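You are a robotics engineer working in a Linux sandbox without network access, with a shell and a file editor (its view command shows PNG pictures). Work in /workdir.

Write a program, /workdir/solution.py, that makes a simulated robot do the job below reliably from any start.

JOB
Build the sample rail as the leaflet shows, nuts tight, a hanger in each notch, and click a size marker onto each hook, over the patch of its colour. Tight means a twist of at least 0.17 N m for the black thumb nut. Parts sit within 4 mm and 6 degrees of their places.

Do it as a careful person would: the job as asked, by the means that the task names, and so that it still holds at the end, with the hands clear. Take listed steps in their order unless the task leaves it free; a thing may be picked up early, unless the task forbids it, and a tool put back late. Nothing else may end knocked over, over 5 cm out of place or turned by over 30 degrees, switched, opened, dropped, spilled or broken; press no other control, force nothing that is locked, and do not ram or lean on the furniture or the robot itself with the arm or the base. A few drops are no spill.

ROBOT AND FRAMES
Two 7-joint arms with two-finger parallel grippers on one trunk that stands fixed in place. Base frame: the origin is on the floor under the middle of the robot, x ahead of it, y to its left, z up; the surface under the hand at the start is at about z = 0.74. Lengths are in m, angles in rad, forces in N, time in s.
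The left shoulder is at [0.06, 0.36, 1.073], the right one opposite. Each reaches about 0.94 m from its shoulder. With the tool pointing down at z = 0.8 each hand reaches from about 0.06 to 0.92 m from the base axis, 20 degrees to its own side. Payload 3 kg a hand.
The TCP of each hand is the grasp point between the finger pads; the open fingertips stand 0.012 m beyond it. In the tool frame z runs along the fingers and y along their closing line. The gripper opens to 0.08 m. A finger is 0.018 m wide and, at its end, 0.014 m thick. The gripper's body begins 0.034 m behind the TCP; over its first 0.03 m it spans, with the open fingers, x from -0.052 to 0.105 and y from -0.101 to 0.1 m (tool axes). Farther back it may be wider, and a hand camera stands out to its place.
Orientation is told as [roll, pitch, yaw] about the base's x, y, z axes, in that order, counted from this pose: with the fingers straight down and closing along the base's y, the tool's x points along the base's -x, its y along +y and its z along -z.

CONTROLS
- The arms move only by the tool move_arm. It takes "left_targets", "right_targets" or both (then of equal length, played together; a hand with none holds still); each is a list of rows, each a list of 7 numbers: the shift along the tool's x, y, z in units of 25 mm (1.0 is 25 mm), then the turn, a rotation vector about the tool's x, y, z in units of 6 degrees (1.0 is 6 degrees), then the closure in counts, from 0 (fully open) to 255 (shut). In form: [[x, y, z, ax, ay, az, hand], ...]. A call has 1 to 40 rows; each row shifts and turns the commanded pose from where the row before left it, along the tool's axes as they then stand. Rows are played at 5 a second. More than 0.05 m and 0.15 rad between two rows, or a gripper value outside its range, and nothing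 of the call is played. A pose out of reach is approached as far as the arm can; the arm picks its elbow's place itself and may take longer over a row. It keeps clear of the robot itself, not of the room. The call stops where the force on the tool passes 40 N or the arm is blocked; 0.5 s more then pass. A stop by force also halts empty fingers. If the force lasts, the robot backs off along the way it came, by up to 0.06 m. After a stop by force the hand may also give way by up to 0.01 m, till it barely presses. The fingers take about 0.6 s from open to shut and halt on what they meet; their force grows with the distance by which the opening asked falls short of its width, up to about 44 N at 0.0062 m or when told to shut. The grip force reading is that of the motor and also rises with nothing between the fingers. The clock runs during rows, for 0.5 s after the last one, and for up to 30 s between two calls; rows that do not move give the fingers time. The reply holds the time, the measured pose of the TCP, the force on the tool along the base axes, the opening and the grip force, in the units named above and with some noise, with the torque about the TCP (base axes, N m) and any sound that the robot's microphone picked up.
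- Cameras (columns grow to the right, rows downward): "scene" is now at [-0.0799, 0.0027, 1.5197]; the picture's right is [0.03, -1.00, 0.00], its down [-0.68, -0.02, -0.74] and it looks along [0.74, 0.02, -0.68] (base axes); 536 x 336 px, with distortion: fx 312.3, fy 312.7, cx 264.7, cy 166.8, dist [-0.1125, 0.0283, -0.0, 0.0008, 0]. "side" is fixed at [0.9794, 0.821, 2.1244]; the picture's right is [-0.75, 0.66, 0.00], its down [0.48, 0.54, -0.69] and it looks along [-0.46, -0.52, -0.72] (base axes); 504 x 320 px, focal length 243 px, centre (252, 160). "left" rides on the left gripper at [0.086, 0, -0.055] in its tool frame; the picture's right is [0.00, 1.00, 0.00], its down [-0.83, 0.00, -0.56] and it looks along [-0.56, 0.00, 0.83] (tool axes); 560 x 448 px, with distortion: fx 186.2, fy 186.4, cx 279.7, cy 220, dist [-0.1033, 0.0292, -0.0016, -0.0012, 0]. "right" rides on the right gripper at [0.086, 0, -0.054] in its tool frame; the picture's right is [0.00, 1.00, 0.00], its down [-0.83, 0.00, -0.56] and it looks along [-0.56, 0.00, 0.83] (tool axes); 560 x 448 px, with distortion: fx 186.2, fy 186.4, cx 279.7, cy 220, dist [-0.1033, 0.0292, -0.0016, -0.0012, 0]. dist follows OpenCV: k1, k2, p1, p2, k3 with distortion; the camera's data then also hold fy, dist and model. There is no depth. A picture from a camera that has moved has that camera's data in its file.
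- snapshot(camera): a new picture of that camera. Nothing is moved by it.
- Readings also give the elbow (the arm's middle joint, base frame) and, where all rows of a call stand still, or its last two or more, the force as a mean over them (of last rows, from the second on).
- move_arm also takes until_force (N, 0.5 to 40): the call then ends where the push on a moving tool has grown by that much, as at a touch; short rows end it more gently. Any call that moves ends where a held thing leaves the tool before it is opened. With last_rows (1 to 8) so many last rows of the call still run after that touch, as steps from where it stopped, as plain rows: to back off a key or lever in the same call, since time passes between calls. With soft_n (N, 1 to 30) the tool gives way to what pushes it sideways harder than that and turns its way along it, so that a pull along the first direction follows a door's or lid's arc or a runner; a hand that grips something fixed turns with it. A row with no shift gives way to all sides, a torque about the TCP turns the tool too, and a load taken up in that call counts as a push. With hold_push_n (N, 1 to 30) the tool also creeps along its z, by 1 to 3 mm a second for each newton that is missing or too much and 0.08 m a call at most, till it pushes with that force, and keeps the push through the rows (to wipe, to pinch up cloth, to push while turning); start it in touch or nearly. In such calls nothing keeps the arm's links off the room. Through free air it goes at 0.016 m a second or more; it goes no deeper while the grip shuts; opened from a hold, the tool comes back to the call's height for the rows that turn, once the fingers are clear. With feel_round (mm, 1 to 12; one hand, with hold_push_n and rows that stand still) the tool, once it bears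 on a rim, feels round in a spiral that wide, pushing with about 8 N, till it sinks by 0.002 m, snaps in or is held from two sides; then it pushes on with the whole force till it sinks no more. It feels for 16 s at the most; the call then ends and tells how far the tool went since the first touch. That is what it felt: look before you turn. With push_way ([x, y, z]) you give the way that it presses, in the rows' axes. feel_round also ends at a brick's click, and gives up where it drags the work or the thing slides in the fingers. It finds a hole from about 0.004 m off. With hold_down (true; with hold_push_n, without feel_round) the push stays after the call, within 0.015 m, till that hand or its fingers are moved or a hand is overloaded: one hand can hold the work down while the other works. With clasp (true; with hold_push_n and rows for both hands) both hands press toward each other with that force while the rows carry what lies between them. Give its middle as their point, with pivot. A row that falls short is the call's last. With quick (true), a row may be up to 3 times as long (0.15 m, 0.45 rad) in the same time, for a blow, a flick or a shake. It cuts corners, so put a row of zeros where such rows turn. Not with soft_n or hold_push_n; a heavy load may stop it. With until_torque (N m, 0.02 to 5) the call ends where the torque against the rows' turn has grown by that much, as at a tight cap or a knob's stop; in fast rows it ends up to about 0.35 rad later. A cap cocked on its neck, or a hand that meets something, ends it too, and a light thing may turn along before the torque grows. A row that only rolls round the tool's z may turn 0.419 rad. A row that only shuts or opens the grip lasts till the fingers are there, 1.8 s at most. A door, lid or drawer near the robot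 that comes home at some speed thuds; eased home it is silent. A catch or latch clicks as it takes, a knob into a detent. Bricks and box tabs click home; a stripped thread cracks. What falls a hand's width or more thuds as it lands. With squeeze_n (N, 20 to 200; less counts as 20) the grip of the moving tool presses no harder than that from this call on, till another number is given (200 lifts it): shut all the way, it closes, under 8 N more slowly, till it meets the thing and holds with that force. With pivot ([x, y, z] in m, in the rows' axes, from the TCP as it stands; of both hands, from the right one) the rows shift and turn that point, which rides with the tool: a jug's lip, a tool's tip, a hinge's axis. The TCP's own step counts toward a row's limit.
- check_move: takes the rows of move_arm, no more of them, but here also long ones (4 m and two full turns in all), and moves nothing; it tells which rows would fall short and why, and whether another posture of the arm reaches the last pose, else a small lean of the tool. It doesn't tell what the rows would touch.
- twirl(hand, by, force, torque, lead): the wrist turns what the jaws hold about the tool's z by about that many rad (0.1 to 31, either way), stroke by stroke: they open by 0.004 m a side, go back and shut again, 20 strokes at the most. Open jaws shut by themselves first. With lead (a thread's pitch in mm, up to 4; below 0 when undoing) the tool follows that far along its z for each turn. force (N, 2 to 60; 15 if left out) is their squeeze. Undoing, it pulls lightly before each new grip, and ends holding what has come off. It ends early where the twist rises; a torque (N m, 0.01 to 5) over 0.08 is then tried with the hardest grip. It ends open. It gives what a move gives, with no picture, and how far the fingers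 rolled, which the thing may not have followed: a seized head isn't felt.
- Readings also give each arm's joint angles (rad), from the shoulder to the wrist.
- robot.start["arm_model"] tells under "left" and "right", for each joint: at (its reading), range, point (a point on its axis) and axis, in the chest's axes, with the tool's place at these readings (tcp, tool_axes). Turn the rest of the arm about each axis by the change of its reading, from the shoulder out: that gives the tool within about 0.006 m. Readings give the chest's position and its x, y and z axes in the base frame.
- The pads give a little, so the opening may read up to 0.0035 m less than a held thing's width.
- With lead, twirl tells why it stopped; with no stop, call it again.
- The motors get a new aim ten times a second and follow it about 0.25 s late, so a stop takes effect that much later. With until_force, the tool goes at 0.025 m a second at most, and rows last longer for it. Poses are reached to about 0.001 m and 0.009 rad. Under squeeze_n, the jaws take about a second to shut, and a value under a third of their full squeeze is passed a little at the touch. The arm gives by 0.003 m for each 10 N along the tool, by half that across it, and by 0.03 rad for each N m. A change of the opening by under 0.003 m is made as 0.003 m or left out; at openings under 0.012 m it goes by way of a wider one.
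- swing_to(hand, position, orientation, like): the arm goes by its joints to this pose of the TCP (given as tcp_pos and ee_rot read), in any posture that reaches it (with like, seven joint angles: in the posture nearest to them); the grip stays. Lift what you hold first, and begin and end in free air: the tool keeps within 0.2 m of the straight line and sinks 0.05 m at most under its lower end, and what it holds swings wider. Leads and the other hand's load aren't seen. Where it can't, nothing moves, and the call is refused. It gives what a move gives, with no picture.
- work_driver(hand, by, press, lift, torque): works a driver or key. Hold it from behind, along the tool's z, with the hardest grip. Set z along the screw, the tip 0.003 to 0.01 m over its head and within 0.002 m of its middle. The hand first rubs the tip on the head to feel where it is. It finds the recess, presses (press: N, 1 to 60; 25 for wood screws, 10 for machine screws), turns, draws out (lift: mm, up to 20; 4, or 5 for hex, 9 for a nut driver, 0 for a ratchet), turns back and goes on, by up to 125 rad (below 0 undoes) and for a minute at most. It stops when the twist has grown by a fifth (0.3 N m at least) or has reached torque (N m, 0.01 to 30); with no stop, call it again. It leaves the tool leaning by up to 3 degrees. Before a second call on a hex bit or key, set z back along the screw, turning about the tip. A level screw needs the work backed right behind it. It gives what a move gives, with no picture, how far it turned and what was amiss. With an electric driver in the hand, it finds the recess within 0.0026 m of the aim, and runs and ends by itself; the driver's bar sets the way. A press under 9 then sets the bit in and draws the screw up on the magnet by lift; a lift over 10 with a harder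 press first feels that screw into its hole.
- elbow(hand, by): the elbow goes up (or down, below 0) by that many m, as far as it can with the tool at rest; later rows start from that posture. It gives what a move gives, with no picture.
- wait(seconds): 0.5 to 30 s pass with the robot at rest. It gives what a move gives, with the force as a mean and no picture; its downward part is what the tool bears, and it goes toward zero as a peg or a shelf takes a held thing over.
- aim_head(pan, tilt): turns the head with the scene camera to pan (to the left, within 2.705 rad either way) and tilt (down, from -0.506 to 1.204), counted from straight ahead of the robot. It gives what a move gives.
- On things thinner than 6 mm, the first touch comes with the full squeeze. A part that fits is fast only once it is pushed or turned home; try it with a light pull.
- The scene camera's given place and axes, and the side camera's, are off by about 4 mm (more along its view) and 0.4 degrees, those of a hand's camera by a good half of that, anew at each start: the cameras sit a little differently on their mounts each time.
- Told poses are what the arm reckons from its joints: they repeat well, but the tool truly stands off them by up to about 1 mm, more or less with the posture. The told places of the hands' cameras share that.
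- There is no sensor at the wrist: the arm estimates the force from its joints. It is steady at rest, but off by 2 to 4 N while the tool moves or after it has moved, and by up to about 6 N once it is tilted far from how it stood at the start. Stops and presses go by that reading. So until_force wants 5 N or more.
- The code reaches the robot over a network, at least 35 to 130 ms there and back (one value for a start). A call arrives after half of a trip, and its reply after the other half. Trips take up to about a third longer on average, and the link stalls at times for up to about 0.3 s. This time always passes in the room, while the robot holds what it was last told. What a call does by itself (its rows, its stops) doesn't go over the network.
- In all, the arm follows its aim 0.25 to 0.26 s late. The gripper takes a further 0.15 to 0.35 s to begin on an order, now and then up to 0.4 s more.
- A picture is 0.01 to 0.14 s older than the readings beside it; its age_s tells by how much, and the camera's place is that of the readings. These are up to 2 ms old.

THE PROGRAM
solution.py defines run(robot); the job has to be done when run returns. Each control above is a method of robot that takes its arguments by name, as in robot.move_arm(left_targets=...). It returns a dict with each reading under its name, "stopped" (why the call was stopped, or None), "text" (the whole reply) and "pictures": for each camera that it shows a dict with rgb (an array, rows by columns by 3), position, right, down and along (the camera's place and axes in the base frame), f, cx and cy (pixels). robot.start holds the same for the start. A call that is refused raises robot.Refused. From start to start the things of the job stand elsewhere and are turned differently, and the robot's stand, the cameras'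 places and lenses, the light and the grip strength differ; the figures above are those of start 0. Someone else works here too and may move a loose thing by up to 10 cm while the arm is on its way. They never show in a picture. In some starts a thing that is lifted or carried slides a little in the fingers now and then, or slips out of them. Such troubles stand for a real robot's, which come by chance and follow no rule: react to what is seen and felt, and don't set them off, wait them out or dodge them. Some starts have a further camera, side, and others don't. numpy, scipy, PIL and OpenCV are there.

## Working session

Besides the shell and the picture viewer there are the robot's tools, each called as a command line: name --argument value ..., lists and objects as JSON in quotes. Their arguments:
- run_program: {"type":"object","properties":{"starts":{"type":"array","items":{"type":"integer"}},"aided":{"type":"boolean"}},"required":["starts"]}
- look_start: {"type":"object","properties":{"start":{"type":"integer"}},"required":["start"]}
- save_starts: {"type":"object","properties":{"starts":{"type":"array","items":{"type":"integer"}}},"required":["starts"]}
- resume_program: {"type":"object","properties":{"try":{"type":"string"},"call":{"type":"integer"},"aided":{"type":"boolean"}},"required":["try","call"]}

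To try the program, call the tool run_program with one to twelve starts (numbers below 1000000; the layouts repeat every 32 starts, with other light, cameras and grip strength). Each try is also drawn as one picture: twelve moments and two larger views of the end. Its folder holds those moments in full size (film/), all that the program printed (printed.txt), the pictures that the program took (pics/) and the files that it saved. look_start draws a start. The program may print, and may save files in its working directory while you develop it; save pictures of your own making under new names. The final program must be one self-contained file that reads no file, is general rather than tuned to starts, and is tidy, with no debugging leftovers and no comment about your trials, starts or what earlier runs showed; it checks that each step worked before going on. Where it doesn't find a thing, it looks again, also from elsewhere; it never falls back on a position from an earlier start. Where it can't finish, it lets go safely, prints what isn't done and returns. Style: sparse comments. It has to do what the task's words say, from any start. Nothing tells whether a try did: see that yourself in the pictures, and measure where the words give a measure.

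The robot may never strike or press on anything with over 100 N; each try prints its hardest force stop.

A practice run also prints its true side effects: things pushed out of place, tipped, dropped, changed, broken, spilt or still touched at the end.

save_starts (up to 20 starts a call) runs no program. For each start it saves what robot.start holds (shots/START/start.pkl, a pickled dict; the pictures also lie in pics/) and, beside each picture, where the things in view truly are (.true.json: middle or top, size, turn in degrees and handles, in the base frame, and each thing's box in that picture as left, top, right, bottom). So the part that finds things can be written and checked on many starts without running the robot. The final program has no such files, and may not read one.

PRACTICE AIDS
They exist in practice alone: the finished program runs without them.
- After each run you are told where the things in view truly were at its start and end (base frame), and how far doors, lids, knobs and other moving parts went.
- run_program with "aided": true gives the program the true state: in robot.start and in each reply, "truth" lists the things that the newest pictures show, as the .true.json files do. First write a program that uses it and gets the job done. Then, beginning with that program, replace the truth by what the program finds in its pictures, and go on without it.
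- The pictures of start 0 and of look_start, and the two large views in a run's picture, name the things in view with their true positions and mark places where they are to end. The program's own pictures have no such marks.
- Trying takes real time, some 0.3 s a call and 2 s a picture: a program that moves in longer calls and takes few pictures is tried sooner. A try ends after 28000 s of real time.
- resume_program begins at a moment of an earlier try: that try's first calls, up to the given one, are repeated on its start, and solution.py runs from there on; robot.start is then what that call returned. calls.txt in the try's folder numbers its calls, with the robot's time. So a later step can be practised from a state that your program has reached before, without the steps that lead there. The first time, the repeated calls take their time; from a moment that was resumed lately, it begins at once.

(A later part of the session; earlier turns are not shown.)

```bash
cd /workdir && cat src/50_handling.py
```

```text
# ---------------------------------------------------------------- handling

PARK = (0.45, 0.5, 1.08)
SURVEYS = (((0.68, 0.38, 1.03), (0.66, 0.12, 1.02), (0.66, -0.08, 1.0), (0.69, -0.36, 1.0)),
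           ((0.62, 0.28, 1.06), (0.56, 0.05, 1.0), (0.56, -0.2, 0.99), (0.76, -0.28, 0.99), (0.66, -0.48, 0.99)))
PECKS = np.array([(0, 0), (2, 0), (-2, 0), (0, 2), (0, -2), (3.5, 0), (-3.5, 0), (2, 2), (-2, -2), (2, -2), (-2, 2)]) * MM
HOVER = 45 * MM
TOUCH = 10


class Grip:
    """A way to take a thing: the pads shut along `axis` on `point`, with the fingertips `depth` past it.

    The hand comes from above, or from the thing's own direction `up`, and is tilted about the axis.
    """

    def __init__(self, thing, point, axis, width, depth, tilt, cost=0.0, up=None):
        self.thing, self.point, self.axis, self.width, self.depth = thing, point, axis, width, depth
        self.tilt, self.cost, self.up = tilt * DEG, cost, up
        self.opening = max(width + 9 * MM, 20 * MM)

    @property
    def pose(self):
        across = self.thing.pose[:3, :3] @ self.axis
        if self.up is None:
            axes = rot(Z * (heading(across) - 90 * DEG)) @ rot(X * np.clip(across[2], -10 * DEG, 10 * DEG))
        else:
            axes = self.thing.pose[:3, :3] @ np.c_[np.cross(self.axis, self.up), self.axis, self.up]
        rise = 12 * MM * np.cos(self.tilt) + 10 * MM * abs(np.sin(self.tilt)) - self.depth
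        return frame(apply(self.thing.pose, self.point) + axes[:, 2] * rise, axes @ rot(Y * self.tilt) @ TOOL_DOWN)

    @property
    def fits(self):
        """Whether the open gripper keeps off the thing itself."""
        pieces, thing = gripper(shift(z=1) @ self.pose, self.opening), [(self.thing.shape, shift(z=1) @ self.thing.pose)]
        return clearance(pieces[:2], thing) > -0.5 * MM and clearance(pieces[2:], thing) > 3 * MM

    def hold(self, tool):
        """The thing's pose in the tool's frame once the pads have shut on it."""
        hold = inv(tool) @ self.thing.pose
        point = apply(hold, self.point)
        return shift(y=-point[1]) @ turned_about(point, aligning(hold[:3, :3] @ self.axis, Y), hold)


class Worker:
    """Moves, looks, takes and sets down. `failed` lists the tool poses that led to trouble in this step."""

    def __init__(self, robot):
        self.body, self.scene = Body(robot), Scene()
        self.failed, self.bound_for = [], np.eye(4)

    def obstacles(self, arm, *skip):
        pieces, other = self.scene.others(arm.held, *skip), arm.other
        if other.held:
            pieces += gripper(other.aim, other.grip.width) + [(FOREARM, *other.chain.solve([other.aim])[2])]
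        return pieces

    def awkwardness(self, arm, poses):
        """A cost for each tool pose, endless where the joints or the forearm have no room."""
        if not poses:
            return np.zeros(0)
        costs, obstacles = [], self.obstacles(arm)
        for pose, room, angles, forearm in zip(poses, *arm.chain.solve(poses)):
            free = clearance([(FOREARM, forearm)], obstacles, 40 * MM) if room > 0.04 else 0
            twist = wrap(arm.lean_and_spin(pose)[1] - heading(pose[:3, 3] - arm.chain.shoulder))
            failures = sum(distance(pose, f) < 0.08 and np.linalg.norm(rotvec(inv(pose) @ f)) < 0.4 for f in self.failed)
            costs.append(3 * max(0.0, 1 - room / 0.35) ** 2 + 0.15 * twist ** 2 + (2 - free / (20 * MM)) ** 2 + 2 * failures
                         if free > 12 * MM else np.inf)
        return np.array(costs)

    def raised(self, arm, pose, height):
        """A pose lifted to a height, and drawn toward the shoulder as far as the reach demands."""
        if pose[2, 3] >= height:
            return pose
        inward = unit((arm.chain.shoulder - pose[:3, 3]) * (1, 1, 0))
        poses = [frame(inward * d + Z * (height - pose[2, 3])) @ pose for d in np.arange(0, 0.15, 0.015)]
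        return poses[np.argmax(arm.chain.solve(poses)[0] > 0.04)]

    def lifted(self, arm, pose):
        return self.raised(arm, pose, pose[2, 3] + 25 * MM)

    def route(self, arm, goal):
        """The lowest way up, across and down on which the arm and its load keep clear, if there is one."""
        obstacles = self.obstacles(arm)

        def room(pose, forearm):
            return clearance(arm.pieces(pose) + [(FOREARM, forearm)], obstacles)

        def clear(start, end, needed):
            poses = arm.way(start, end, np.clip(2 * needed, 7 * MM, 15 * MM), 0.1)
            reach, angles, forearms = arm.chain.solve([start, *poses])
            return reach.min() > min(reaches.min(), 0) - 0.3 and np.abs(np.diff(angles, axis=0)).max() < 1.5 \
                and all(room(*at) > needed for at in zip(poses, forearms[1:]))

        def way_out(pose, needed):
            steps = [pose, pose @ shift(z=-0.06), *(frame(rot(Z * k * 45 * DEG) @ X * d) @ pose for d in (0.06, 0.13) for k in range(8))]
            return next((s for s in steps if clear(s, self.raised(arm, s, 1.1), needed) and clear(pose, s, needed)), pose)

        reaches, _, ends = arm.chain.solve([arm.aim, goal])
        rooms = [room(*at) for at in zip((arm.aim, goal), ends)]
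        if rooms[1] < -2 * MM:
            return None
        for margin, detour in ((15 * MM, False), (7 * MM, False), (7 * MM, True)):
            leaving, arriving = np.minimum(rooms, margin) - 2 * MM
            first, last = (way_out(arm.aim, leaving), way_out(goal, arriving)) if detour else (arm.aim, goal)
            for height in np.r_[0, np.arange(min(first[2, 3], last[2, 3]) + 0.03, 1.25, 0.03)]:
                way = [arm.aim, first, self.raised(arm, first, height), self.raised(arm, last, height), last, goal]
                needs = (leaving, leaving, 15 * MM if height else max(min(leaving, arriving), 8 * MM), arriving, arriving)
                legs = [leg for leg in zip(way, way[1:], needs) if not np.allclose(*leg[:2])]
                if all(clear(*leg) for leg in sorted(legs, key=lambda leg: -leg[2])):
                    return [end for _, end, _ in legs] or [goal]
        return None

    def park(self, arm):
        place = np.multiply(PARK, (1, arm.outward, 1))
        if np.linalg.norm(arm.aim[:3, 3] - place) > 0.02:
            way = self.route(arm, tool_pose(place))
            if not way:
                back = arm.aim @ shift(z=-30 * MM)
                arm.move(back, self.raised(arm, back, 1.1), step=10 * MM)
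            arm.move(*way or [tool_pose(place)])
        wound_up = abs(arm.reading('joint angles')[2]) > 0.35
        if arm.pose[2, 3] > 1 and (wound_up or np.linalg.norm(arm.pose[:3, 3] - place) > 0.02):
            self.body.call('swing_to', hand=arm.side, position=list(place), orientation=[0, 0, 0], like=list(arm.chain.zero))
            arm.aim = arm.pose

    def move(self, arm, *goals, **options):
        stopped = arm.move(*goals, **options)
        if stopped and (stopped != 'out of reach' or distance(arm.pose, goals[-1]) > 10 * MM):
            raise Trouble(f'the {arm.side} arm was stopped: {stopped}')

    def travel(self, arm, goal, rest=2):
        if not arm.other.held:
            self.park(arm.other)
        self.bound_for, way = goal, self.route(arm, goal)
        if not way:
            raise Trouble(f'there is no clear way for the {arm.side} arm')
        self.move(arm, *way, rest=rest)
        sag = arm.chain.forward(arm.chain.solve([goal])[1])[1][0, 3, 2] - arm.reading('elbow')[2]
        if sag > 15 * MM and not arm.held:
            self.body.call('elbow', hand=arm.side, by=float(sag))
            arm.move(arm.pose, rest=1)
        arm.aim = arm.pose

    def survey(self):
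        """Finds everything on the table; looks again from elsewhere while a part is missing."""
        views = []
        for places in SURVEYS:
            for place in places:
                arm = self.body.nearer_arm(place)
                self.travel(arm, tool_pose(place))
                views.append(arm.look())
            self.park(arm)
            try:
                self.scene.update(views, View(self.body.snapshot('scene')))
            except Trouble:
                if places is SURVEYS[-1]:
                    raise
                continue
            if not any(map(self.scene.lacks, PARTS)):
                return

    def look_at(self, arm, point, turned, back=55 * MM):
        """A view of a point, with the camera swung by `turned` degrees off the line from the shoulder."""
        ahead = heading(point - arm.chain.shoulder)
        options = list(itertools.product((0, -20, 20, -40, 40), (0, 15, 30), (0, 35, 70, 120, 170)))
        poses = [frame(point, rot(Z * ahead) @ rot(Y * -lean * DEG)) @ tool_pose(Z * (back + more * MM), (turned + swing) * DEG)
                 for swing, lean, more in options]
        costs = self.awkwardness(arm, poses) + np.abs(options) @ (0.04, 0.02, 0.02)
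        free = (poses[k] for k in np.argsort(costs) if costs[k] < np.inf and clearance(arm.pieces(poses[k]), self.obstacles(arm)) > 15 * MM)
        for pose in itertools.islice(free, 6):
            if self.route(arm, pose):
                self.travel(arm, pose)
                return arm.look()
        raise Trouble('a place is out of sight')

    def inspect(self, arm, thing, point=None, back=55 * MM):
        """Measures a thing from two sides, and the loose things next to it. Returns the views."""
        point = thing.centre if point is None else point
        if arm.gap < 0.05:
            arm.open()
        views = [self.look_at(arm, point, turned, back) for turned in (35, -35)]
        score = self.scene.refit(thing, views)
        if score > 0.3 and thing.certainty < 0.3:
            turned = wrap(heading(thing.pose[:3, 2]) - heading(point - arm.chain.shoulder), np.pi) / DEG
            views.append(self.look_at(arm, thing.centre, turned, 40 * MM))
            score = self.scene.refit(thing, views)
        if score < 0.33:
            raise Missing(thing)
        for other in self.scene.things:
            if other.shape in (NUT, MARKER) and not other.built and 0 < np.linalg.norm(other.centre - thing.centre) < 0.06:
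                self.scene.refit(other, views)
        return views

    @staticmethod
    def tightness(tools, opening, obstacles):
        """A cost for how near the gripper comes to things at these poses, endless where it touches."""
        room = min(clearance(gripper(tool, opening), obstacles, 8 * MM) for tool in tools)
        return ((8 * MM - room) / (4 * MM)) ** 2 if room > -0.5 * MM else np.inf

    def options(self, arm, grips, goals, also=()):
        """Grips with one of the thing's `goals` for each, as (cost, grip, goal) from the cheapest on.

        The thing has to pass the poses `also` as well. By then the other hand will be out of the way.
        """
        def strain(tools):
            return self.awkwardness(arm, [t @ shift(z=-back) for t in tools for back in (0, HOVER)]).reshape(-1, 2).max(1)

        def crowding(grip, tools):
            backed = [tool @ shift(z=-back) for tool in tools for back in (0, 0.012, 0.026, HOVER)]
            obstacles = self.obstacles(arm, grip.thing)
            return max(self.tightness(backed, grip.opening, obstacles), self.tightness(tools, grip.width, obstacles))

        def add(cost, *entry):
            if cost < np.inf:
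                heapq.heappush(queue, (cost, next(serial), *entry))

        queue, serial = [], itertools.count()
        for grip, cost in zip(grips, strain([grip.pose for grip in grips])):
            add(cost + grip.cost, 'take', grip, None)
        while queue:
            cost, _, check, grip, goal = heapq.heappop(queue)
            tool_at = inv(grip.hold(grip.pose))
            if not check:
                yield cost, grip, goal
            elif check == 'take' and grip.fits:
                add(cost + crowding(grip, [grip.pose]), 'carry', grip, None)
            with imagined(arm.other, grip=None):
                if check == 'carry':
                    tools, choices = [pose @ tool_at for pose in also], list(goals(grip))
                    cost += crowding(grip, tools) + strain(tools).max() if also else 0
                    for (extra, goal), more in zip(choices, strain([goal @ tool_at for _, goal in choices if cost < np.inf])):
                        add(cost + extra + more, 'leave', grip, goal)
                elif check == 'leave':
                    add(cost + crowding(grip, [goal @ tool_at]), None, grip, goal)

    def choose(self, arm, grips, goals, also=(), suits=lambda grip, goal: True):
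        """The cheapest of the options for which there is a way to the thing and on to its goal."""
        failures = collections.Counter()
        for cost, grip, goal in self.options(arm, grips, goals, also):
            if failures[grip] > 2:
                continue
            hold = grip.hold(grip.pose)
            with imagined(arm, opening=grip.opening):
                way = self.route(arm, grip.pose @ shift(z=-HOVER))
            with imagined(arm, aim=self.lifted(arm, grip.pose), grip=grip, hold=hold), imagined(arm.other, grip=None):
                way = way and self.route(arm, shift(z=30 * MM) @ goal @ inv(hold))
            if way and suits(grip, goal):
                return cost, grip, goal
            failures[grip] += 1
            if sum(failures.values()) > 15:
                break
        return np.inf, None, None

    def grasp(self, arm, grip, views=()):
        """Looks once more from just above, then shuts the fingers on the thing."""
        thing = grip.thing
        arm.open(grip.opening)
        self.travel(arm, grip.pose @ shift(z=-HOVER))
        view = arm.look()
        self.scene.refine(thing, [*views, view], 1 if views else 2)
        if fit(thing.shape, thing.pose, [view], 0.5, 0.2, others=self.obstacles(arm, thing), tries=4)[1] < 0.3:
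            raise Missing(thing)
        self.move(arm, grip.pose @ shift(z=-0.7 * HOVER), step=15 * MM)
        if arm.move(grip.pose, step=5 * MM, until_force=TOUCH):
            if distance(arm.pose, grip.pose) > 3 * MM:
                raise Trouble(f'something is in the way to the {thing.name}')
            arm.move(arm.pose @ shift(z=-1 * MM))
        tool = arm.pose
        arm.open(0, squeeze_n=200)
        if not -3.5 * MM < arm.gap - grip.width < 2.5 * MM:
            arm.open(grip.opening)
            raise Trouble(f'the {thing.name} is not between the pads')
        arm.grip, arm.hold = grip, grip.hold(tool)

    def take(self, arm, grip, views=()):
        self.grasp(arm, grip, views)
        grip.thing.home = grip.thing.pose
        self.move(arm, self.lifted(arm, arm.aim), step=12 * MM)

    def pick(self, thing, grips, goals, views=(), also=(), aids=()):
        """Takes a thing in a grip that suits one of its goals. Returns the arm and that goal.

        If it lies wrongly for that, the other hand first lifts it in one of the `aids` and holds it out.
        """
        nearer = self.body.nearer_arm(thing.centre)
        for arm in (nearer, nearer.other):
            _, grip, goal = self.choose(arm, grips, goals, also)
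            if grip:
                self.take(arm, grip, views)
                return arm, goal
        helper = self.hold_out(thing, aids, grips, goals, views, also)
        arm = helper.other
        _, grip, goal = self.choose(arm, grips, goals, also)
        if not grip:
            raise Trouble(f'the {arm.side} hand cannot take the {thing.name} over')
        self.grasp(arm, grip)
        self.release(helper, 70 * MM)
        thing.home = self.scene.upright_place(thing)
        self.park(helper)
        return arm, goal

    def hold_out(self, thing, aids, grips, goals, views, also):
        """Lifts a thing in one of the aids and holds it where the other hand can take it. Returns the arm."""
        def offers():
            for y, z, roll, yaw in itertools.product((-0.15, 0, 0.15), (1.02, 1.1), (0, 45, 90), range(0, 360, 90)):
                offer = shift(0.62, y, z) @ turn(X, helper.outward * roll * DEG) @ turn(Z, yaw * DEG)
                with imagined(thing, pose=offer):
                    free = clearance([(thing.shape, offer)], self.scene.others(thing)) > 20 * MM
                    cost = next(self.options(helper.other, grips, goals, also), [np.inf])[0] if free else np.inf
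                if cost < np.inf:
                    yield cost + 5 * (z - 1), offer

        def on_own_side(aid):
            tool_at = inv(aid.hold(aid.pose))
            return [(cost, offer) for cost, offer in offered if (offer @ tool_at)[1, 2] * helper.outward < 0.1]

        def taken_over(aid, offer):
            with imagined(helper, aim=offer @ inv(aid.hold(aid.pose)), grip=aid), imagined(thing, pose=offer):
                return self.choose(helper.other, grips, goals, also)[1]

        aids = [aid for aid in aids if any(clearance(gripper(shift(z=1) @ aid.pose, aid.opening),
                                                     gripper(shift(z=1) @ g.pose, g.opening)) > 15 * MM for g in grips)]
        nearer = self.body.nearer_arm(thing.centre)
        for helper in (nearer, nearer.other):
            if next(self.options(helper, aids, lambda aid: [(0, shift(z=0.1) @ thing.pose)]), None):
                offered = list(offers())
                _, aid, offer = self.choose(helper, aids, on_own_side, suits=taken_over)
                if aid:
                    self.take(helper, aid, views)
                    self.travel(helper, offer @ inv(helper.hold))
                    self.check_hold(helper)
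                    thing.pose = helper.pose @ helper.hold
                    return helper
        self.bound_for = frame(thing.centre)
        raise Trouble(f'no grip on the {thing.name} will do')

    def check_hold(self, arm):
        """Notices if the held thing has slid in the fingers. Returns the view."""
        thing = arm.held
        if arm.gap < max(arm.grip.width - 6 * MM, 1 * MM):
            raise Trouble(f'the {thing.name} slipped out')
        view = arm.look()
        known = view.tool @ arm.hold
        shifts = 1 + 1.7 * np.abs(view.tool[2, :3])
        pose, score = fit(thing.shape, known, [view], shifts * (1, 0.2, 1), (0.2, 2 + 2 * (thing.shape.radius < 0.03), 0.2), view.tool)
        GAIN[:] = score, fit(thing.shape, known, [view], 0.3, 0.1, view.tool, tries=4)[1]  #dev
        if score > max(fit(thing.shape, known, [view], 0.3, 0.1, view.tool, tries=4)[1] + 0.1, 0.3):
            arm.hold = inv(view.tool) @ pose
        view.blocks.append((thing.shape, view.tool @ arm.hold))
        return view

    def bring(self, arm, pose):
        """Takes the held thing exactly to a pose near by."""
        self.move(arm, pose @ inv(arm.hold), step=15 * MM)
        arm.settle(pose @ inv(arm.hold))

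    def insert(self, arm, goal, entry):
        """Lowers the held thing into a seat that it meets `entry` above its goal; where it bears on the rim,
        tries the places around. Returns the goal as found."""
        def left():
            return (arm.pose @ arm.hold)[2, 3] - goal[2, 3]

        across = unit(arm.aim[:3, 1] * (1, 1, 0))
        for peck in PECKS:
            aimed = frame(peck @ [np.cross(across, Z), across]) @ goal
            self.bring(arm, shift(z=entry + 4 * MM) @ aimed)
            stopped = arm.move(shift(z=-left() - 3 * MM) @ arm.aim, step=min(entry / 4, 4 * MM), until_force=8)
            arm.aim = arm.pose
            if 'left the tool' in str(stopped):
                break
            if left() < min(0.62 * entry, 8 * MM):
                return aimed
            self.move(arm, shift(z=entry + 6 * MM - left()) @ arm.aim, step=10 * MM, rest=1)
            self.check_hold(arm)
        raise Trouble(f'the {arm.held.name} does not go into its seat')

    def release(self, arm, back=HOVER):
        arm.held.pose = arm.pose @ arm.hold
        opening, arm.grip = arm.grip.opening, None
        arm.open(opening)
        arm.move(arm.aim @ shift(z=-back), step=20 * MM)

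    def set_down(self, arm, goal):
        self.travel(arm, shift(z=30 * MM) @ goal @ inv(arm.hold))
        self.check_hold(arm)
        self.bring(arm, shift(z=15 * MM) @ goal)
        if arm.move(goal @ inv(arm.hold), step=3 * MM, until_force=7):
            arm.move(shift(z=1 * MM) @ arm.pose)
        self.release(arm)

    def put_back(self, arm):
        """Returns the held thing to where it lay; if that fails, lowers it onto what is below."""
        thing, goals = arm.held, []
        home, thing.home = thing.home, None
        if home is not None:
            goals = [turned_about(apply(home, thing.shape.middle), rot(Z * yaw), home) for yaw in (0, np.pi)]
        for goal in goals:
            tool = goal @ inv(arm.hold)
            if self.awkwardness(arm, [tool])[0] + self.tightness([tool], arm.grip.opening, self.obstacles(arm)) < np.inf:
                return self.set_down(arm, goal)
        arm.move(shift(z=TABLE - arm.aim[2, 3]) @ arm.aim, step=5 * MM, until_force=7)
        return self.release(arm)

    def recover(self):
        """Leaves both hands empty and clear."""
        for arm in self.body.arms:
            arm.aim = arm.pose
            if arm.held and arm.held.name != 'foot' and arm.gap < 1 * MM:
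                self.scene.things.remove(arm.held)
            if arm.held and (arm.held.name == 'foot' or arm.gap < 1 * MM):
                self.release(arm, 20 * MM)
        for arm in sorted(self.body.arms, key=lambda arm: bool(arm.held)):
            if arm.held:
                self.put_back(arm)
            self.park(arm)
            arm.open()
GAIN = [0, 0]  #dev
```

```bash
cd /workdir && cat src/60_foot.py; sed -n 1,260p src/70_job.py
```

```text
# ---------------------------------------------------------------- walking the foot into reach

HEEL = FOOT.half[0]
SWEEPS = [(end, way * 6 * MM * drive, way * 3.5 * DEG * (not drive)) for end in (-1, 1) for drive in (0, 1) for way in (-1, 1)]


def walked(place, spin, end, drive, angle):
    """The foot's middle and direction (complex numbers) once one end has pushed it or swung it about the other."""
    turned = spin * np.exp(1j * angle)
    return place + drive * spin + end * HEEL * (turned - spin), turned


class Floorplan:
    """Where the foot may go, and how well each place suits the building."""

    def __init__(self, scene, arms):
        self.front, self.grid = scene.front, Grid((0.3, -0.8), (1.3, 0.8), 3 * MM)
        self.left, self.right = (arm.chain.shoulder[:2] @ [1, 1j] for arm in arms)
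        points = np.concatenate([apply(pose, shape.points) for shape, pose in scene.others(scene.the('foot'))])
        self.low_room, self.high_room = (self.room(points[chosen]) for chosen in (points[:, 2] < 0.795, points[:, 2] > 0.795))
        palms = [t.centre + np.outer(np.linspace(-0.1, 0.1, 30), np.cross(Z, t.pose[:3, 0]))
                 for t in scene.loose('hanger') + scene.loose('rail')]
        self.pick_room = self.room(np.concatenate(palms or [np.zeros((1, 3))]))
        rim = FOOT.points[FOOT.points[:, 2] < 1 * MM][:, :2] @ [1, 1j]
        self.rim = np.r_[rim[::8], FOOT.corners[FOOT.corners[:, 2] == 0][:, :2] @ [1, 1j]]

    def cells(self, places):
        return tuple(np.clip(((part - low) / self.grid.cell + 0.5).astype(int), 0, size - 1)
                     for part, low, size in zip((places.real, places.imag), self.grid.low, self.grid.shape))

    def room(self, points):
        free = np.ones(self.grid.shape, bool)
        free[self.cells(points[:, :2] @ [1, 1j])] = False
        return np.float32(ndimage.distance_transform_edt(free) * self.grid.cell)

    def margin(self, place, spin):
        return np.min([self.low_room[self.cells(place + spin * point)] for point in self.rim], axis=0)

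    def flaws(self, place, spin):
        """The foot is to stand across the table, with every notch in reach of both arms and room to thread hangers;
        best with the patches at the back, so that this room lies over the table."""
        leftward = spin * np.sign(spin.imag)
        near, far = place + leftward * NOTCHES[-1], place - leftward * NOTCHES[-1]
        sockets = [place + end * leftward * SOCKET_X for end in (1, -1)]
        stretch = [np.abs(near - self.right) - 0.025, np.abs(far - 0.035j * spin - self.left), np.abs(sockets[0] - self.right) - 0.045]
        crowding = [2 * (self.front + HEEL * np.abs(spin.real) + FOOT.half[1] * np.abs(spin.imag) - place.real),
                    *(0.06 - self.pick_room[self.cells(socket)] for socket in sockets),
                    *(0.05 - self.high_room[self.cells(near - 1j * spin * d)] for d in (-0.12, 0.1, 0.17, 0.24)),
                    0.4 * (self.front + 0.13 - place.real)]
        return ((np.maximum(np.subtract(stretch, 0.77), 0) / (18 * MM)) ** 2).sum(0) \
            + ((np.maximum(crowding, 0) / (12 * MM)) ** 2).sum(0) + (np.angle(leftward / 1j) / (12 * DEG)) ** 2 \
            + 14 * (spin.imag < 0)

    def allowed(self, place, spin, end):
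        """How far along each row of poses a hand can take the foot by this end."""
        socket, heel = place + end * SOCKET_X * spin, place - end * HEEL * spin
        margin = self.margin(place, spin)
        free = ((np.minimum(np.abs(socket - self.left), np.abs(socket - self.right)) < 0.81)
                & (margin >= np.minimum(margin[:, :1], 9 * MM)) & (self.high_room[self.cells(socket)] > 0.06)
                & (place.real > self.front + 0.05) & (heel.real - FOOT.half[1] * np.abs(spin.imag) > self.front + 8 * MM))
        palms = [np.min([self.high_room[self.cells(socket + way * spin * d)] for d in (-0.085, -0.045, 0.045, 0.085)], axis=0) > 0.035
                 for way in (1, 1j)]
        return np.any([np.cumprod(free & palm, axis=1) for palm in palms], axis=0)

    def plan(self, pose):
        """The moves (end, drive, angle) to the place that is best for its number of moves, and that place's flaws."""
        place, spin = np.array([pose[:2, 3] @ [1, 1j]]), np.array([pose[:2, 0] @ [1, 1j]])
        paths, seen, counts = [[]], np.zeros(0, complex), np.arange(27)
        best = (self.flaws(place, spin)[0], [])
        for depth in range(1, 17):
            if depth >= best[0] + len(best[1]) or not paths:
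                break
            found = []
            for k, (end, drive, angle) in enumerate(SWEEPS):
                p, s = walked(place[:, None], spin[:, None], end, drive * counts, angle * counts)
                parent, count = np.nonzero(self.allowed(p, s, end))
                found.append((p[parent, count], s[parent, count], parent, count, np.full(len(count), k)))
            p, s, parent, count, sweep = (np.concatenate(part) for part in zip(*found))
            flaws = self.flaws(p, s)
            order = np.argsort(flaws)
            keys = (np.round(p / (10 * MM)) + 1000 * np.round(np.angle(s) / (5 * DEG)))[order]
            first = np.sort(np.unique(keys, return_index=True)[1])
            first = first[~np.isin(keys[first], seen) | (first == 0)][:2500]
            seen, kept = np.r_[seen, keys[first]], order[first]
            place, spin = p[kept], s[kept]
            paths = [paths[parent[i]] + [np.multiply(SWEEPS[sweep[i]], (1, count[i], count[i]))] for i in kept]
            if paths and flaws[kept[0]] + depth < best[0] + len(best[1]):
                best = (flaws[kept[0]], paths[0])
        return best[1], best[0]


def foot_way(pose, end, drive, angle):
    """The foot's poses along a move."""
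    shares = np.linspace(0, 1, 2 + int(abs(drive) / (15 * MM) + abs(angle) / (3 * DEG)))
    return [pose @ shift(x=share * drive - end * HEEL) @ turn(Z, share * angle) @ shift(x=end * HEEL) for share in shares]


# ---------------------------------------------------------------- the job

SOCKETS = {1: -SOCKET_X, 2: SOCKET_X}
POST_SEAT, NUT_ENTRY, MARKER_SEAT, MARKER_ENTRY = 9 * MM, 6 * MM, 16 * MM, 7 * MM
RAIL_HEIGHT = TABLE + POST_SEAT + POST_LENGTH
THREADED, TWIST = 24 * MM, 0.25
MARKER_FACES = [(Y, 16), (X, 28), (Z, 20)]
TRIES = 12


def spun(pose, count, cost=0.0):
    return [(cost, pose @ turn(Z, k * 2 * np.pi / count)) for k in range(count)]


def tilts(low, high, ease, best=0):
    return [(tilt, abs(abs(tilt) - best) / ease) for tilt in range(low, high + 1, 10)]


def turns_left(pose):
    """How many quarter turns it takes to stand a marker upright."""
    return 1 if np.abs(pose[2, :3]).argmax() < 2 else 0 if pose[2, 2] > 0 else 2


def bar_grips(thing, points, faces, depth, leans, up=None):
    """Grips across a bar; `points` pairs places (mm) with their costs, `faces` axes with the widths along them."""
    return [Grip(thing, np.multiply(point, MM), sign * axis, width * MM, depth * MM, tilt, cost + extra, up)
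            for axis, width in faces if up is not None or abs(thing.pose[2, :3] @ axis) < 0.6
            for sign in (-1, 1) for point, cost in points for tilt, extra in leans]


def hook_grips(hanger):
    return (bar_grips(hanger, [((0, 0, 0), 0)], [(Y, 7)], 2, tilts(-20, 20, 15), Z)
            + bar_grips(hanger, [((0, 0, -2), 3)], [(X, 28)], 8, tilts(-60, 60, 25), Z))


def frame_grips(hanger):
    """Grips on the bar and the shoulders of a fallen hanger."""
    members = [([(x, 0, -112.5) for x in (0, -40, 40, -70, 70)], Z, 7),
               *(([(side * 55, 0, -68.5), (side * 85, 0, -79)], unit((side * 0.34, 0, 0.94)), 10) for side in (-1, 1))]
    return [grip for points, across, width in members
            for grip in bar_grips(hanger, [(p, abs(p[0]) / 100) for p in points], [(across, width), (Y, 7)], 2.5, tilts(-40, 40, 20)[::2])]


class Job(Worker):
    """The steps of the leaflet. `done` holds the part of each finished step."""

    def __init__(self, robot):
        super().__init__(robot)
        self.done = {}

    def to_do(self):
        notches = range(6)
        if ('rail',) in self.done:
            notches = sorted(notches, key=lambda k: self.notch(k)[1, 3])
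        steps = [('foot',), *(('post', n) for n in SOCKETS), ('rail',), *((kind, n) for n in SOCKETS for kind in ('nut', 'tight nut')),
                 *(('hanger', k) for k in notches), *(('marker', k) for k in notches), ('review',)]
        return [step for step in steps if step not in self.done]

    def perform(self, step):
        work = {'foot': self.place_foot, 'post': self.set_post, 'rail': self.lay_rail, 'nut': self.set_nut,
                'tight nut': self.tighten, 'hanger': self.hang, 'marker': self.mark, 'review': self.review}[step[0]]
        self.done[step] = work(*step[1:])
        self.scene.expected = None

    def build(self):
        """Works through the steps. After any trouble it clears the hands and surveys the table anew."""
        troubles, lost_track = collections.Counter(), True
        while self.to_do():
            step = self.to_do()[0]
            if step[0] == 'marker':
                step = min((s for s in self.to_do() if s[0] == 'marker'), key=lambda s: troubles[s] // 2)
            try:
                if lost_track:
                    self.recover()
                    self.survey()
                self.perform(step)
                self.failed, lost_track = [], False
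            except Trouble as trouble:
                print(*step, '-', trouble)
                if not any(arm.held and arm.gap < 1 * MM for arm in self.body.arms):
                    self.failed.append(self.bound_for)
                troubles[step], lost_track = troubles[step] + 1, True
                if troubles[step] == TRIES:
                    return
                if isinstance(trouble, Missing) and trouble.thing.built:
                    self.done = {s: part for s, part in self.done.items() if part is not trouble.thing}
                for thing in self.scene.things:
                    thing.built &= thing in self.done.values()

    def fetch(self, name, seat):
        """The handiest loose part of that name, with the nearer arm."""
        def cost(thing):
            failures = sum(np.linalg.norm(f[:2, 3] - thing.centre[:2]) < 0.03 for f in self.failed)
            return np.linalg.norm(thing.centre - seat[:3, 3]) + 0.3 * (thing.stands + failures)

        if not self.scene.loose(name):
            raise Trouble(f'no {name} is to be seen')
        thing = min(self.scene.loose(name), key=cost)
        return thing, self.body.nearer_arm(thing.centre)

    def accept(self, arm, thing, seat, within=4 * MM):
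        """Counts a part as built if it is seen in its seat, at a glance or from two sides."""
        thing.built, place = True, apply(seat, thing.shape.middle)
        for sides in ((), (35, -35)):
            thing.pose = seat
            views = [self.look_at(arm, seat[:3, 3] if thing.shape is HANGER else place, turned) for turned in sides] or [arm.look()]
            if self.scene.refine(thing, views, 2) > 0.33 and (np.abs(thing.centre - place) < within).all():
                return thing
        raise Missing(thing)

    def found_seated(self, name, shape, seat):
        """A part that was lost may sit in its seat already."""
        self.scene.expected = Thing(name, shape, seat)
        near = [t for t in self.scene.loose(name) if np.linalg.norm(t.centre - self.scene.expected.centre) < 10 * MM]
        if near or self.scene.lacks(name):
            thing = Thing(name, shape, seat)
            self.scene.things = [t for t in self.scene.things if t not in near] + [thing]
            try:
                return self.accept(self.body.nearer_arm(thing.centre), thing, seat)
            except Missing:
                self.scene.things = self.scene.things[:-1] + near
        return None

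    def deliver(self, arm, goal, seat, entry):
        thing = arm.held
        self.travel(arm, shift(z=entry + 20 * MM) @ goal @ inv(arm.hold))
        self.check_hold(arm)
        self.insert(arm, goal, entry)
        self.release(arm, 60 * MM)
        return self.accept(arm, thing, seat)

    def place_foot(self):
        foot = self.scene.the('foot')
        floorplan = Floorplan(self.scene, self.body.arms)
        for _ in range(40):
            moves, _ = floorplan.plan(foot.pose)
            if not moves:
                return foot
            self.walk(foot, *moves[0])
        raise Trouble('the foot does not come into place')

    def walk(self, foot, end, drive, angle):
        """Lifts one end of the foot a little by its socket and moves it."""
        socket, others = np.array([end * SOCKET_X, 0, SOCKET_TOP]), self.scene.others(foot)
        grips = [grip for axis, cost in ((X, not drive), (Y, 2 * bool(drive)))
                 for grip in bar_grips(foot, [(socket / MM, cost)], [(axis, 27)], 23, [(t, abs(t) / 30) for t in (0, -15, 15, -28, 28)])]
        for share in (1, 0.6, 0.3):
            way, options = foot_way(foot.pose, end, share * drive, share * angle), []
            for arm, grip in itertools.product(self.body.arms, grips):
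                tools = [pose @ inv(foot.pose) @ grip.pose for pose in (*way[::4], way[-1])]
                if np.abs(np.diff([arm.lean_and_spin(tool)[1] for tool in tools])).max() < 1:
                    cost = grip.cost + self.awkwardness(arm, tools).max()
                    if cost < np.inf:
                        options.append((cost + self.tightness(tools, 0.045, others), arm, grip))
            cost, arm, grip = min(options, key=lambda option: option[0], default=(np.inf, None, None))
            if cost < np.inf:
                break
        else:
            raise Trouble('no grip on the foot will do')
        grip.opening = 0.045
        self.grasp(arm, grip)
        way, hand = foot_way(foot.pose, end, share * drive, share * angle), inv(foot.pose) @ arm.aim
        half, lifted = (shift(-end * HEEL) @ turn(Y, -end * tilt * DEG) @ shift(end * HEEL) @ hand for tilt in (1.4, 2.8))
        stopped = arm.play([way[0] @ half, way[0] @ lifted, *(pose @ lifted for pose in way)])
        arm.move(arm.aim @ inv(lifted) @ hand, step=4 * MM)
        arm.hold = inv(arm.pose) @ flat(*(arm.pose @ arm.hold)[:2, 3], TABLE, heading((arm.pose @ arm.hold)[:3, 0]))
        self.release(arm)
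        view = self.look_at(arm, apply(foot.pose, socket / 3), 0, 0.12)
        foot.pose, score = best_fit(FOOT, [foot.pose, *way[:-1]], [view], (5, 5, 0), (0, 0, 1.5), others)
        if stopped or score < 0.3:
            raise Trouble('the foot did not follow')

    def set_post(self, number):
        foot = self.scene.the('foot')
        if seated := self.found_seated('post', POST, foot.pose @ shift(SOCKETS[number], 0, POST_SEAT)):
            return seated
        socket = apply(foot.pose, (SOCKETS[number], 0, SOCKET_TOP))
        self.inspect(self.body.nearer_arm(socket), foot, socket)
        seat = foot.pose @ shift(SOCKETS[number], 0, POST_SEAT)
        post, arm = self.fetch('post', seat)
        views = self.inspect(arm, post, apply(post.pose, Z * 0.11), 0.08)
        grips = bar_grips(post, [(Z * 146, 0), (Z * 120, 1), (Z * 95, 2)], [(X, 18), (Y, 18)], 8, tilts(-30, 30, 15, 10))
        return self.deliver(*self.pick(post, grips, lambda grip: spun(seat, 4), views), seat, SOCKET_TOP - POST_SEAT)

    def stud(self, number):
        """The tip of a post's stud, measured anew."""
        post, tip = self.done['post', number], Z * (POST_LENGTH + STUD_LENGTH)
        self.inspect(self.body.nearer_arm(post.centre), post, apply(post.pose, tip), 45 * MM)
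        return apply(post.pose, tip)

    def lay_rail(self):
        first, second = map(self.stud, SOCKETS)
        seat = flat(*(first + second)[:2] / 2, RAIL_HEIGHT, heading(second - first))
        if seated := self.found_seated('rail', RAIL, seat):
            return seated
        rail, arm = self.fetch('rail', seat)
        views = self.inspect(arm, rail, back=0.1)
        leans = tilts(-30, 30, 20)
        grips = bar_grips(rail, [((x, 0, 7), abs(x) / 30) for x in (0, -20, 20, -40, 40)], [(Y, 8.4)], 4, leans, Z)
        sideways = bar_grips(rail, [((x, 0, 9), abs(x) / 60) for x in (0, -40, 40, -80, 80)], [(Z, 18), (Y, 8.4)], 4, leans)
        arm, goal = self.pick(rail, grips + sideways * int(abs(rail.pose[2, 1]) > 0.7), lambda grip: spun(seat, 2), views, aids=sideways)
        return self.deliver(arm, goal, seat, STUD_LENGTH)

    def set_nut(self, number):
        seat = flat(*self.stud(number)[:2], RAIL_HEIGHT + STUD_LENGTH + NUT_HEIGHT / 2 - NUT_ENTRY, 0)
        if seated := self.found_seated('nut', NUT, shift(z=-NUT_ENTRY / 2) @ seat):
            return seated
        nut, arm = self.fetch('nut', seat)
        views = self.inspect(arm, nut)
        axes = [rot(Z * angle * DEG) @ X for angle in range(0, 360, 15)]
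        grips = [Grip(nut, np.zeros(3), axis, 24 * MM, depth * MM, tilt, cost + abs(tilt) / 25 + 30 * (nut.pose[2, :3] @ axis) ** 2)
                 for axis in axes if abs(nut.pose[2, :3] @ axis) < 0.4 for tilt in (0, -15, 15, -30, 30, -42, 42)
                 for depth, cost in ((4.5, 0), (1.5, 2), (-1, 4))]
        return self.deliver(*self.pick(nut, grips, lambda grip: spun(seat, 12) + spun(seat @ turn(X, np.pi), 12), views), seat, NUT_ENTRY)

    def straddle(self, arm, place, yaw, opening):
        """Lowers the open fingers around a small part."""
        tool = tool_pose(place + Z * 9 * MM, yaw)
        arm.open(opening)
        self.travel(arm, shift(z=30 * MM) @ tool)
        self.move(arm, tool, step=5 * MM, until_force=TOUCH)
        arm.settle(tool)

    def tighten(self, number):
        nut, seat = self.done['nut', number], RAIL_HEIGHT + EYE_HEIGHT + NUT_HEIGHT / 2
        arm = self.body.nearer_arm(nut.centre)
        self.inspect(arm, nut, back=45 * MM)
        place = np.r_[nut.centre[:2], np.clip(nut.centre[2], seat, seat + NUT_ENTRY)]
        self.straddle(arm, place, heading(place - arm.chain.shoulder), 38 * MM)
        for _ in range(6):
            stopped = self.body.call('twirl', hand=arm.side, by=31, force=15, torque=TWIST, lead=1.0)['stopped']
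            arm.aim = arm.pose
            if stopped:
                break
        self.move(arm, shift(z=HOVER) @ arm.aim, step=20 * MM)
        if 'rose to the torque' not in str(stopped):
            raise Trouble(f'the nut is not tight: {stopped}')
        return self.accept(arm, nut, flat(*arm.aim[:2, 3], seat, 0), (5 * MM, 5 * MM, 2.5 * MM))

    def notch(self, number):
        """A hanger's pose in a notch, as nearly over its patch as the play allows. Its hook opens away from the patch."""
        rail = self.done['rail',].pose
        patch = apply(inv(rail) @ self.scene.the('foot').pose, PATCHES[number])
        along = np.clip(patch[0], NOTCHES[number] - 1 * MM, NOTCHES[number] + 1 * MM)
        return flat(*apply(rail, X * along)[:2], RAIL_HEIGHT + NOTCH_FLOOR, heading(rail[:3, 1]))

    def hang(self, number):
        """Threads a hanger under the rail at a free notch that the arm reaches, and slides it along to its own."""
        rail = self.done['rail',]
        rail_views = self.inspect(self.body.nearer_arm(rail.centre), rail, back=0.08)
        seat = self.notch(number)
        if seated := self.found_seated('hanger', HANGER, seat):
            return seated
        hanger, arm = self.fetch('hanger', seat)
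        views = () if hanger.stands else self.inspect(arm, hanger, back=0.1)
        before, others = seat @ shift(-35 * MM, 0, THREADED), self.scene.others(hanger)

        def threading(entry):
```

```bash
cd /workdir && sed -n 261,470p src/70_job.py; cat dev/case.py
```

```text
            return [entry, entry @ turn(Y, -30 * DEG) @ shift(50 * MM), before]

        def entries(grip):
            tool_at = inv(grip.hold(grip.pose))
            for k in range(6):
                if not any(('hanger', j) in self.done for j in range(min(k, number), max(k, number) + 1)):
                    entry = self.notch(k) @ shift(-85 * MM, 0, THREADED) @ turn(Y, 30 * DEG)
                    yield 0.1 * abs(k - number) + self.tightness([threading(entry)[1] @ tool_at], grip.width, others), entry

        arm, entry = self.pick(hanger, hook_grips(hanger), entries, views, [shift(z=8 * MM) @ seat, before], frame_grips(hanger))
        self.travel(arm, entry @ inv(arm.hold), 0)
        way_in = threading(entry)
        try:
            self.move(arm, *(pose @ inv(arm.hold) for pose in way_in), step=25 * MM, rest=2)
            self.scene.refine(rail, [*rail_views, self.check_hold(arm)])
            self.hook_on(arm, self.notch(number))
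        except Trouble:
            if arm.gap > 1 * MM:
                arm.move(*(pose @ inv(arm.hold) for pose in (seat @ shift(-6 * MM, 0, THREADED), *way_in[::-1])), step=15 * MM)
            raise
        self.release(arm)
        return self.accept(arm, hanger, seat, 6 * MM)

    def hook_on(self, arm, seat):
        self.bring(arm, seat @ shift(-25 * MM, 0, THREADED))
        way = [seat @ shift(x * MM, 0, z) @ inv(arm.hold) for x, z in ((-6, THREADED), (0, 15 * MM), (0, 8 * MM))]
        if arm.move(*way, step=4 * MM, until_force=8):
            if distance(arm.pose, way[-1]) > 7 * MM or arm.gap < 1 * MM:
                raise Trouble('the hanger does not go into its notch')
            arm.move(shift(z=1 * MM) @ arm.pose)

    def free_spots(self, arm, marker):
        """Places on the table or the board where a leaning hand can set a marker down and take it again."""
        room, others, spots = Shape([drum(30, 2, 30)], step=6), self.scene.others(marker), []
        low, high = self.scene.the('board').centre[1] - 0.1, self.scene.the('rack').centre[1]
        for place in Grid((self.scene.front + 0.06, low), (0.85, high), 0.025).at(TABLE).reshape(-1, 3):
            levels = self.scene.support(place + box((-22, 22), (-22, 22), (0,)) * MM)
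            place[2] += levels.max()
            if 0.45 < arm.range_to(place) < 0.76 and not np.ptp(levels) and clearance([(room, frame(place))], others) > 1 * MM:
                spots.append(place)
        tools = [tool_pose(place + Z * 15 * MM, heading(place - arm.chain.shoulder), pitch * DEG) for place in spots for pitch in (-30, 0, 40)]
        costs = self.awkwardness(arm, tools) + [self.tightness([tool], 0.04, others) for tool in tools] if tools else []
        costs = np.minimum(costs, 4).reshape(-1, 3) @ (2, 2, 1) + [2 * np.linalg.norm(place - marker.centre) for place in spots]
        return [spots[k] for k in np.argsort(costs)[:15:3]]

    def turnings(self, grip, spots, most_left):
        """Poses to let a marker go in, so that at most so many quarter turns are left to stand it up, with their costs."""
        hold, attitudes = grip.hold(grip.pose), []
        for tilt in range(-30, 51, 5):
            tool = tool_pose((0, 0, 0), 0, tilt * DEG)
            topple = np.arccos(np.abs((tool @ hold)[2, :3]).max().clip(0, 1)) / DEG
            if topple < 26 and turns_left(tool @ hold) <= most_left:
                lowest = bounds([(MARKER, tool @ hold), *gripper(tool, grip.opening)[:2]])[:, 0, 2]
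                fall = (lowest[0] - lowest.min()) / (3 * MM)
                attitudes.append(((topple / 15) ** 2 + (tilt / 50) ** 2 + fall ** 2, shift(z=1 * MM - lowest.min()) @ tool @ hold))
        yaw = heading(grip.pose[:3, 1]) - 90 * DEG
        return [(cost + 0.1 * rank + 0.3 * spin ** 2, flat(*spot, yaw + spin) @ attitude)
                for cost, attitude in sorted(attitudes, key=lambda a: a[0])[:2]
                for rank, spot in enumerate(spots) for spin in np.arange(-180, 180, 30) * DEG]

    def turn_up(self, arm, marker, views):
        """Gives a marker a quarter turn toward upright, or else moves it to where the next step can be done."""
        def grips(depths=(6.5, 2.5)):
            return [grip for depth in depths for grip in bar_grips(marker, [((0, 0, 2), 3 - depth / 2.2)], MARKER_FACES, depth,
                                                                   [(t, (t / 45) ** 2) for t in range(-30, 51, 10)])]

        def upward(grip):
            return self.turnings(grip, spots, left - 1)

        spots, left = self.free_spots(arm, marker), turns_left(marker.pose)
        if any(self.choose(hand, grips(), upward)[1] for hand in self.body.arms):
            return self.set_down(*self.pick(marker, grips(), upward, views))
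        lying, places = marker.pose, []
        up = max([*lying[:3, :3].T, *-lying[:3, :3].T], key=lambda axis: axis[2])
        for spot, yaw in itertools.product(spots, range(0, 360, 45)):
            marker.pose = flat(*spot[:2], 0, yaw * DEG) @ resting(MARKER, frame(axes=aligning(up, Z) @ lying[:3, :3]), spot[2] - TABLE)
            cost = self.choose(arm, grips([6.5]), upward)[0] if left else 0
            if cost < np.inf:
                places.append((cost, marker.pose))
            if yaw == 315 and len(places) > 3:
                break
        marker.pose = lying
        return self.set_down(*self.pick(marker, grips(), lambda grip: places, views))

    def mark(self, number):
        hanger, colour = self.done['hanger', number], self.scene.patches[number]

        def seat():
            return flat(*apply(hanger.pose, Z * MARKER_SEAT), heading(hanger.pose[:3, 0]))

        def goals(grip):
            return spun(seat(), 2, grip.width / 0.012)

        if seated := self.found_seated(colour, MARKER, seat()):
            self.tap(self.body.nearer_arm(seated.centre), seated)
            return seated
        for _ in range(6):
            marker, arm = self.fetch(colour, seat())
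            views = self.inspect(arm, marker)
            grips = bar_grips(marker, [((0, 0, 0), 0)], MARKER_FACES[:2], 6.5, tilts(-40, 40, 20))
            grips = [g for g in grips if g.hold(g.pose)[2, 2] < -np.cos(22 * DEG)]
            if any(self.choose(hand, grips, goals)[1] for hand in self.body.arms):
                break
            self.turn_up(arm, marker, views)
        else:
            raise Trouble('the marker does not come to stand upright')
        hook_views = self.inspect(arm, hanger, hanger.pose[:3, 3], 45 * MM)
        arm, goal = self.pick(marker, grips, goals, views)
        self.travel(arm, shift(z=35 * MM) @ goal @ inv(arm.hold))
        flip = inv(seat()) @ goal
        self.scene.refine(hanger, [*hook_views, self.check_hold(arm)])
        self.body.heard = ''
        goal = self.insert(arm, seat() @ flip, MARKER_ENTRY)
        self.press(arm, goal @ inv(arm.hold), 19)
        self.release(arm, 30 * MM)
        arm.open()
        self.accept(arm, marker, seat())
        if 'snap' not in self.body.heard:
            self.tap(arm, marker)
        if 'snap' not in self.body.heard:
            raise Missing(marker)
        return marker

    def tap(self, arm, marker):
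        """Presses a marker home with the shut fingertips."""
        top = marker.centre + Z * (MARKER.half[2] + 12 * MM)
        tools = [tool_pose(top, heading(marker.pose[:3, 0]) + yaw * DEG, pitch * DEG) for yaw in range(0, 360, 90) for pitch in (0, -10, 10)]
        tool = tools[np.argmin(self.awkwardness(arm, tools) + [0, 1, 1] * 4)]
        arm.open(0)
        self.travel(arm, shift(z=20 * MM) @ tool)
        self.body.heard = ''
        self.press(arm, tool, 31)
        self.move(arm, self.lifted(arm, arm.aim), step=20 * MM)
        arm.open()

    def press(self, arm, tool, force):
        """Presses down at about this tool pose till a snap is heard or the force is reached, then eases off."""
        if 'snap' not in self.body.heard:
            arm.move(shift(z=-1 * MM) @ tool, step=2.5 * MM, until_force=8)
        for _ in range(14):
            missing = force - arm.reading('ft_force')[2]
            if 'snap' in self.body.heard or missing < 1:
                break
            if arm.move(shift(z=-np.clip(missing / 2.5, 1, 2.5) * MM) @ arm.aim, rest=1):
                break
        arm.move(arm.pose, step=5 * MM)

    def nudge(self, arm, place, yaw, opening, gap):
        """Centres and squares a part between the fingers, which do not squeeze it."""
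        yaw = min(yaw, yaw + np.pi, key=lambda yaw: self.awkwardness(arm, [tool_pose(place, yaw)])[0])
        self.straddle(arm, place, yaw, opening)
        arm.open(gap)
        arm.open(opening)
        self.move(arm, self.lifted(arm, arm.aim), step=20 * MM)

    def straighten(self, number):
        """Centres a nut over its socket. Returns whether it was off."""
        foot, nut = self.scene.the('foot'), self.done['nut', number]
        arm = self.body.nearer_arm(nut.centre)
        self.scene.refine(foot, self.inspect(arm, nut, back=45 * MM))
        along, across, height = apply(inv(foot.pose), nut.centre)
        if abs(across) < 1.3 * MM:
            return False
        self.nudge(arm, apply(foot.pose, (along, -np.sign(across) * MM, height)), heading(foot.pose[:3, 0]), 38 * MM, 26 * MM)
        return True

    def square_up(self, arm, number):
        """Looks whether a hanger and its marker sit as they should, and squares them in the notch if need be."""
        seat = self.notch(number)
        for allowance in (1, 1.4, 1.8, 2):
            self.look_at(arm, seat[:3, 3], 0)
            off = inv(seat) @ self.accept(arm, self.done['hanger', number], seat, 7 * MM).pose
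            self.accept(arm, self.done['marker', number], seat @ shift(z=MARKER_SEAT), 7 * MM)
            if abs(off[1, 3]) < allowance * 1.7 * MM and abs(heading(off[:3, 0])) < allowance * 2.5 * DEG:
                return
            self.nudge(arm, apply(seat, Z * MARKER_SEAT), heading(seat[:3, 0]), 27 * MM, 16 * MM)
        raise Trouble('a hanger does not sit square')

    def review(self):
        """Sets the posts upright and checks all hangers and markers."""
        for _ in range(3):
            if not sum(map(self.straighten, SOCKETS)):
                break
        rail = self.done['rail',]
        first, second = (self.done['nut', number].centre for number in SOCKETS)
        rail.pose = flat(*(first + second)[:2] / 2, RAIL_HEIGHT, heading(second - first))
        arm = self.body.nearer_arm(rail.centre)
        self.inspect(arm, rail, back=0.08)
        for number in range(6):
            self.square_up(arm, number)


def run(robot):
    job = Job(robot)
    job.build()
    for _ in range(3):
        try:
            job.recover()
            break
        except Trouble as trouble:
            print('Clearing the hands -', trouble)
    if job.to_do():
        print('Not done:', ', '.join(' '.join(map(str, step)) for step in job.to_do()))
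"""recorded vision cases: records(run) -> list; Case(run,rec) or Case.load(name): .scene .views .overview .truth"""
import sys; sys.path.insert(0,'/workdir/dev')
from sv import *
import os,functools
SHAPES=dict(foot=FOOT,post=POST,rail=RAIL,nut=NUT,hanger=HANGER,board=BOARD,rack=RACK,pegs=PEGS,leaflet=LEAFLET,clutter=CLUTTER,**dict.fromkeys(COLOURS,MARKER)); KEY=dict(rail='notched',hanger='small')
def stream(f):
    f=open(f,'rb')
    try:
        while True: yield pickle.load(f)
    except (EOFError,pickle.UnpicklingError): return
def records(run): return list(stream(f'/workdir/runs/{run}/cases.pkl'))
@functools.lru_cache(4)
def truths(run):
    T=list(stream(f'/workdir/runs/{run}/truths.pkl')); return {p:t for c,p,cam,t in T}
@functools.lru_cache(4)
def pics(run): return [None]+sorted((f for f in glob.glob(f'/workdir/runs/{run}/pics/*.png') if not f.split('/')[-1].startswith('000')),key=lambda n:int(n.split('/')[-1].split('_')[0]))
class Case:
    def __init__(s,run,rec):
        s.run,s.rec=run,rec; ids=[p[0] for p in rec['pics']]+[rec['last']]*(rec['kind']=='survey')
        s.raw=[(json.load(open(pics(run)[k][:-4]+'.json')),open(pics(run)[k],'rb').read()) for k in ids]
        s.truth=list({(q['name'],*np.round(np.array(q['centre'])/.006)):q for k in ids for q in truths(run).get(k,[])}.values())
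    def save(s,name): pickle.dump(s.__dict__,open(f'/workdir/cases/{name}.pkl','wb'))
    @staticmethod
    def load(name):
        s=Case.__new__(Case); s.__dict__=pickle.load(open(name if '/' in name else f'/workdir/cases/{name}.pkl','rb')); return s
    def picture(s,k): return dict(s.raw[k][0],rgb=cv2.imdecode(np.frombuffer(s.raw[k][1],np.uint8),1)[:,:,::-1].copy())
    def views(s):
        V=[]
        for k,(_,side,gap) in enumerate(s.rec['pics']):
            mount,lens=s.rec['cams'][side]; v=View(s.picture(k),mount); v.tool=v.told@inv(lens); v.blocks=gripper(v.tool,gap)[:-1]; V.append(v)
        return V
    @property
    def overview(s): return View(s.picture(-1))
    def scene(s):
        S=Scene(); T=lambda t:t and Thing(t[0],SHAPES[t[0]],t[1].copy(),t[2]); r=s.rec
        S.things,S.front,S.patches,S.expected=[T(t) for t in r['things']],r['front'],r['patches'],T(r['expected']); return S
    def true(s,name,near=None):
        T=[q for q in s.truth if KEY.get(name,name) in q['name']]
        return T if near is None else min(T,key=lambda q:np.linalg.norm(near-np.array(q['centre'])),default=None)
    def cmp(s,t):
        q=s.true(t.name,t.centre); me=f'{t.name} {np.round(t.centre*1e3).astype(int).tolist()} y{heading(t.pose[:3,0])/DEG:.0f} t{np.arccos(np.clip(t.pose[2,2],-1,1))/DEG:.0f}'
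        return me+(f" err{np.round((t.centre-q['centre'])*1e3,1).tolist()} /y{q['yaw']:.0f} t{q['tilt']}" if q else '')
```

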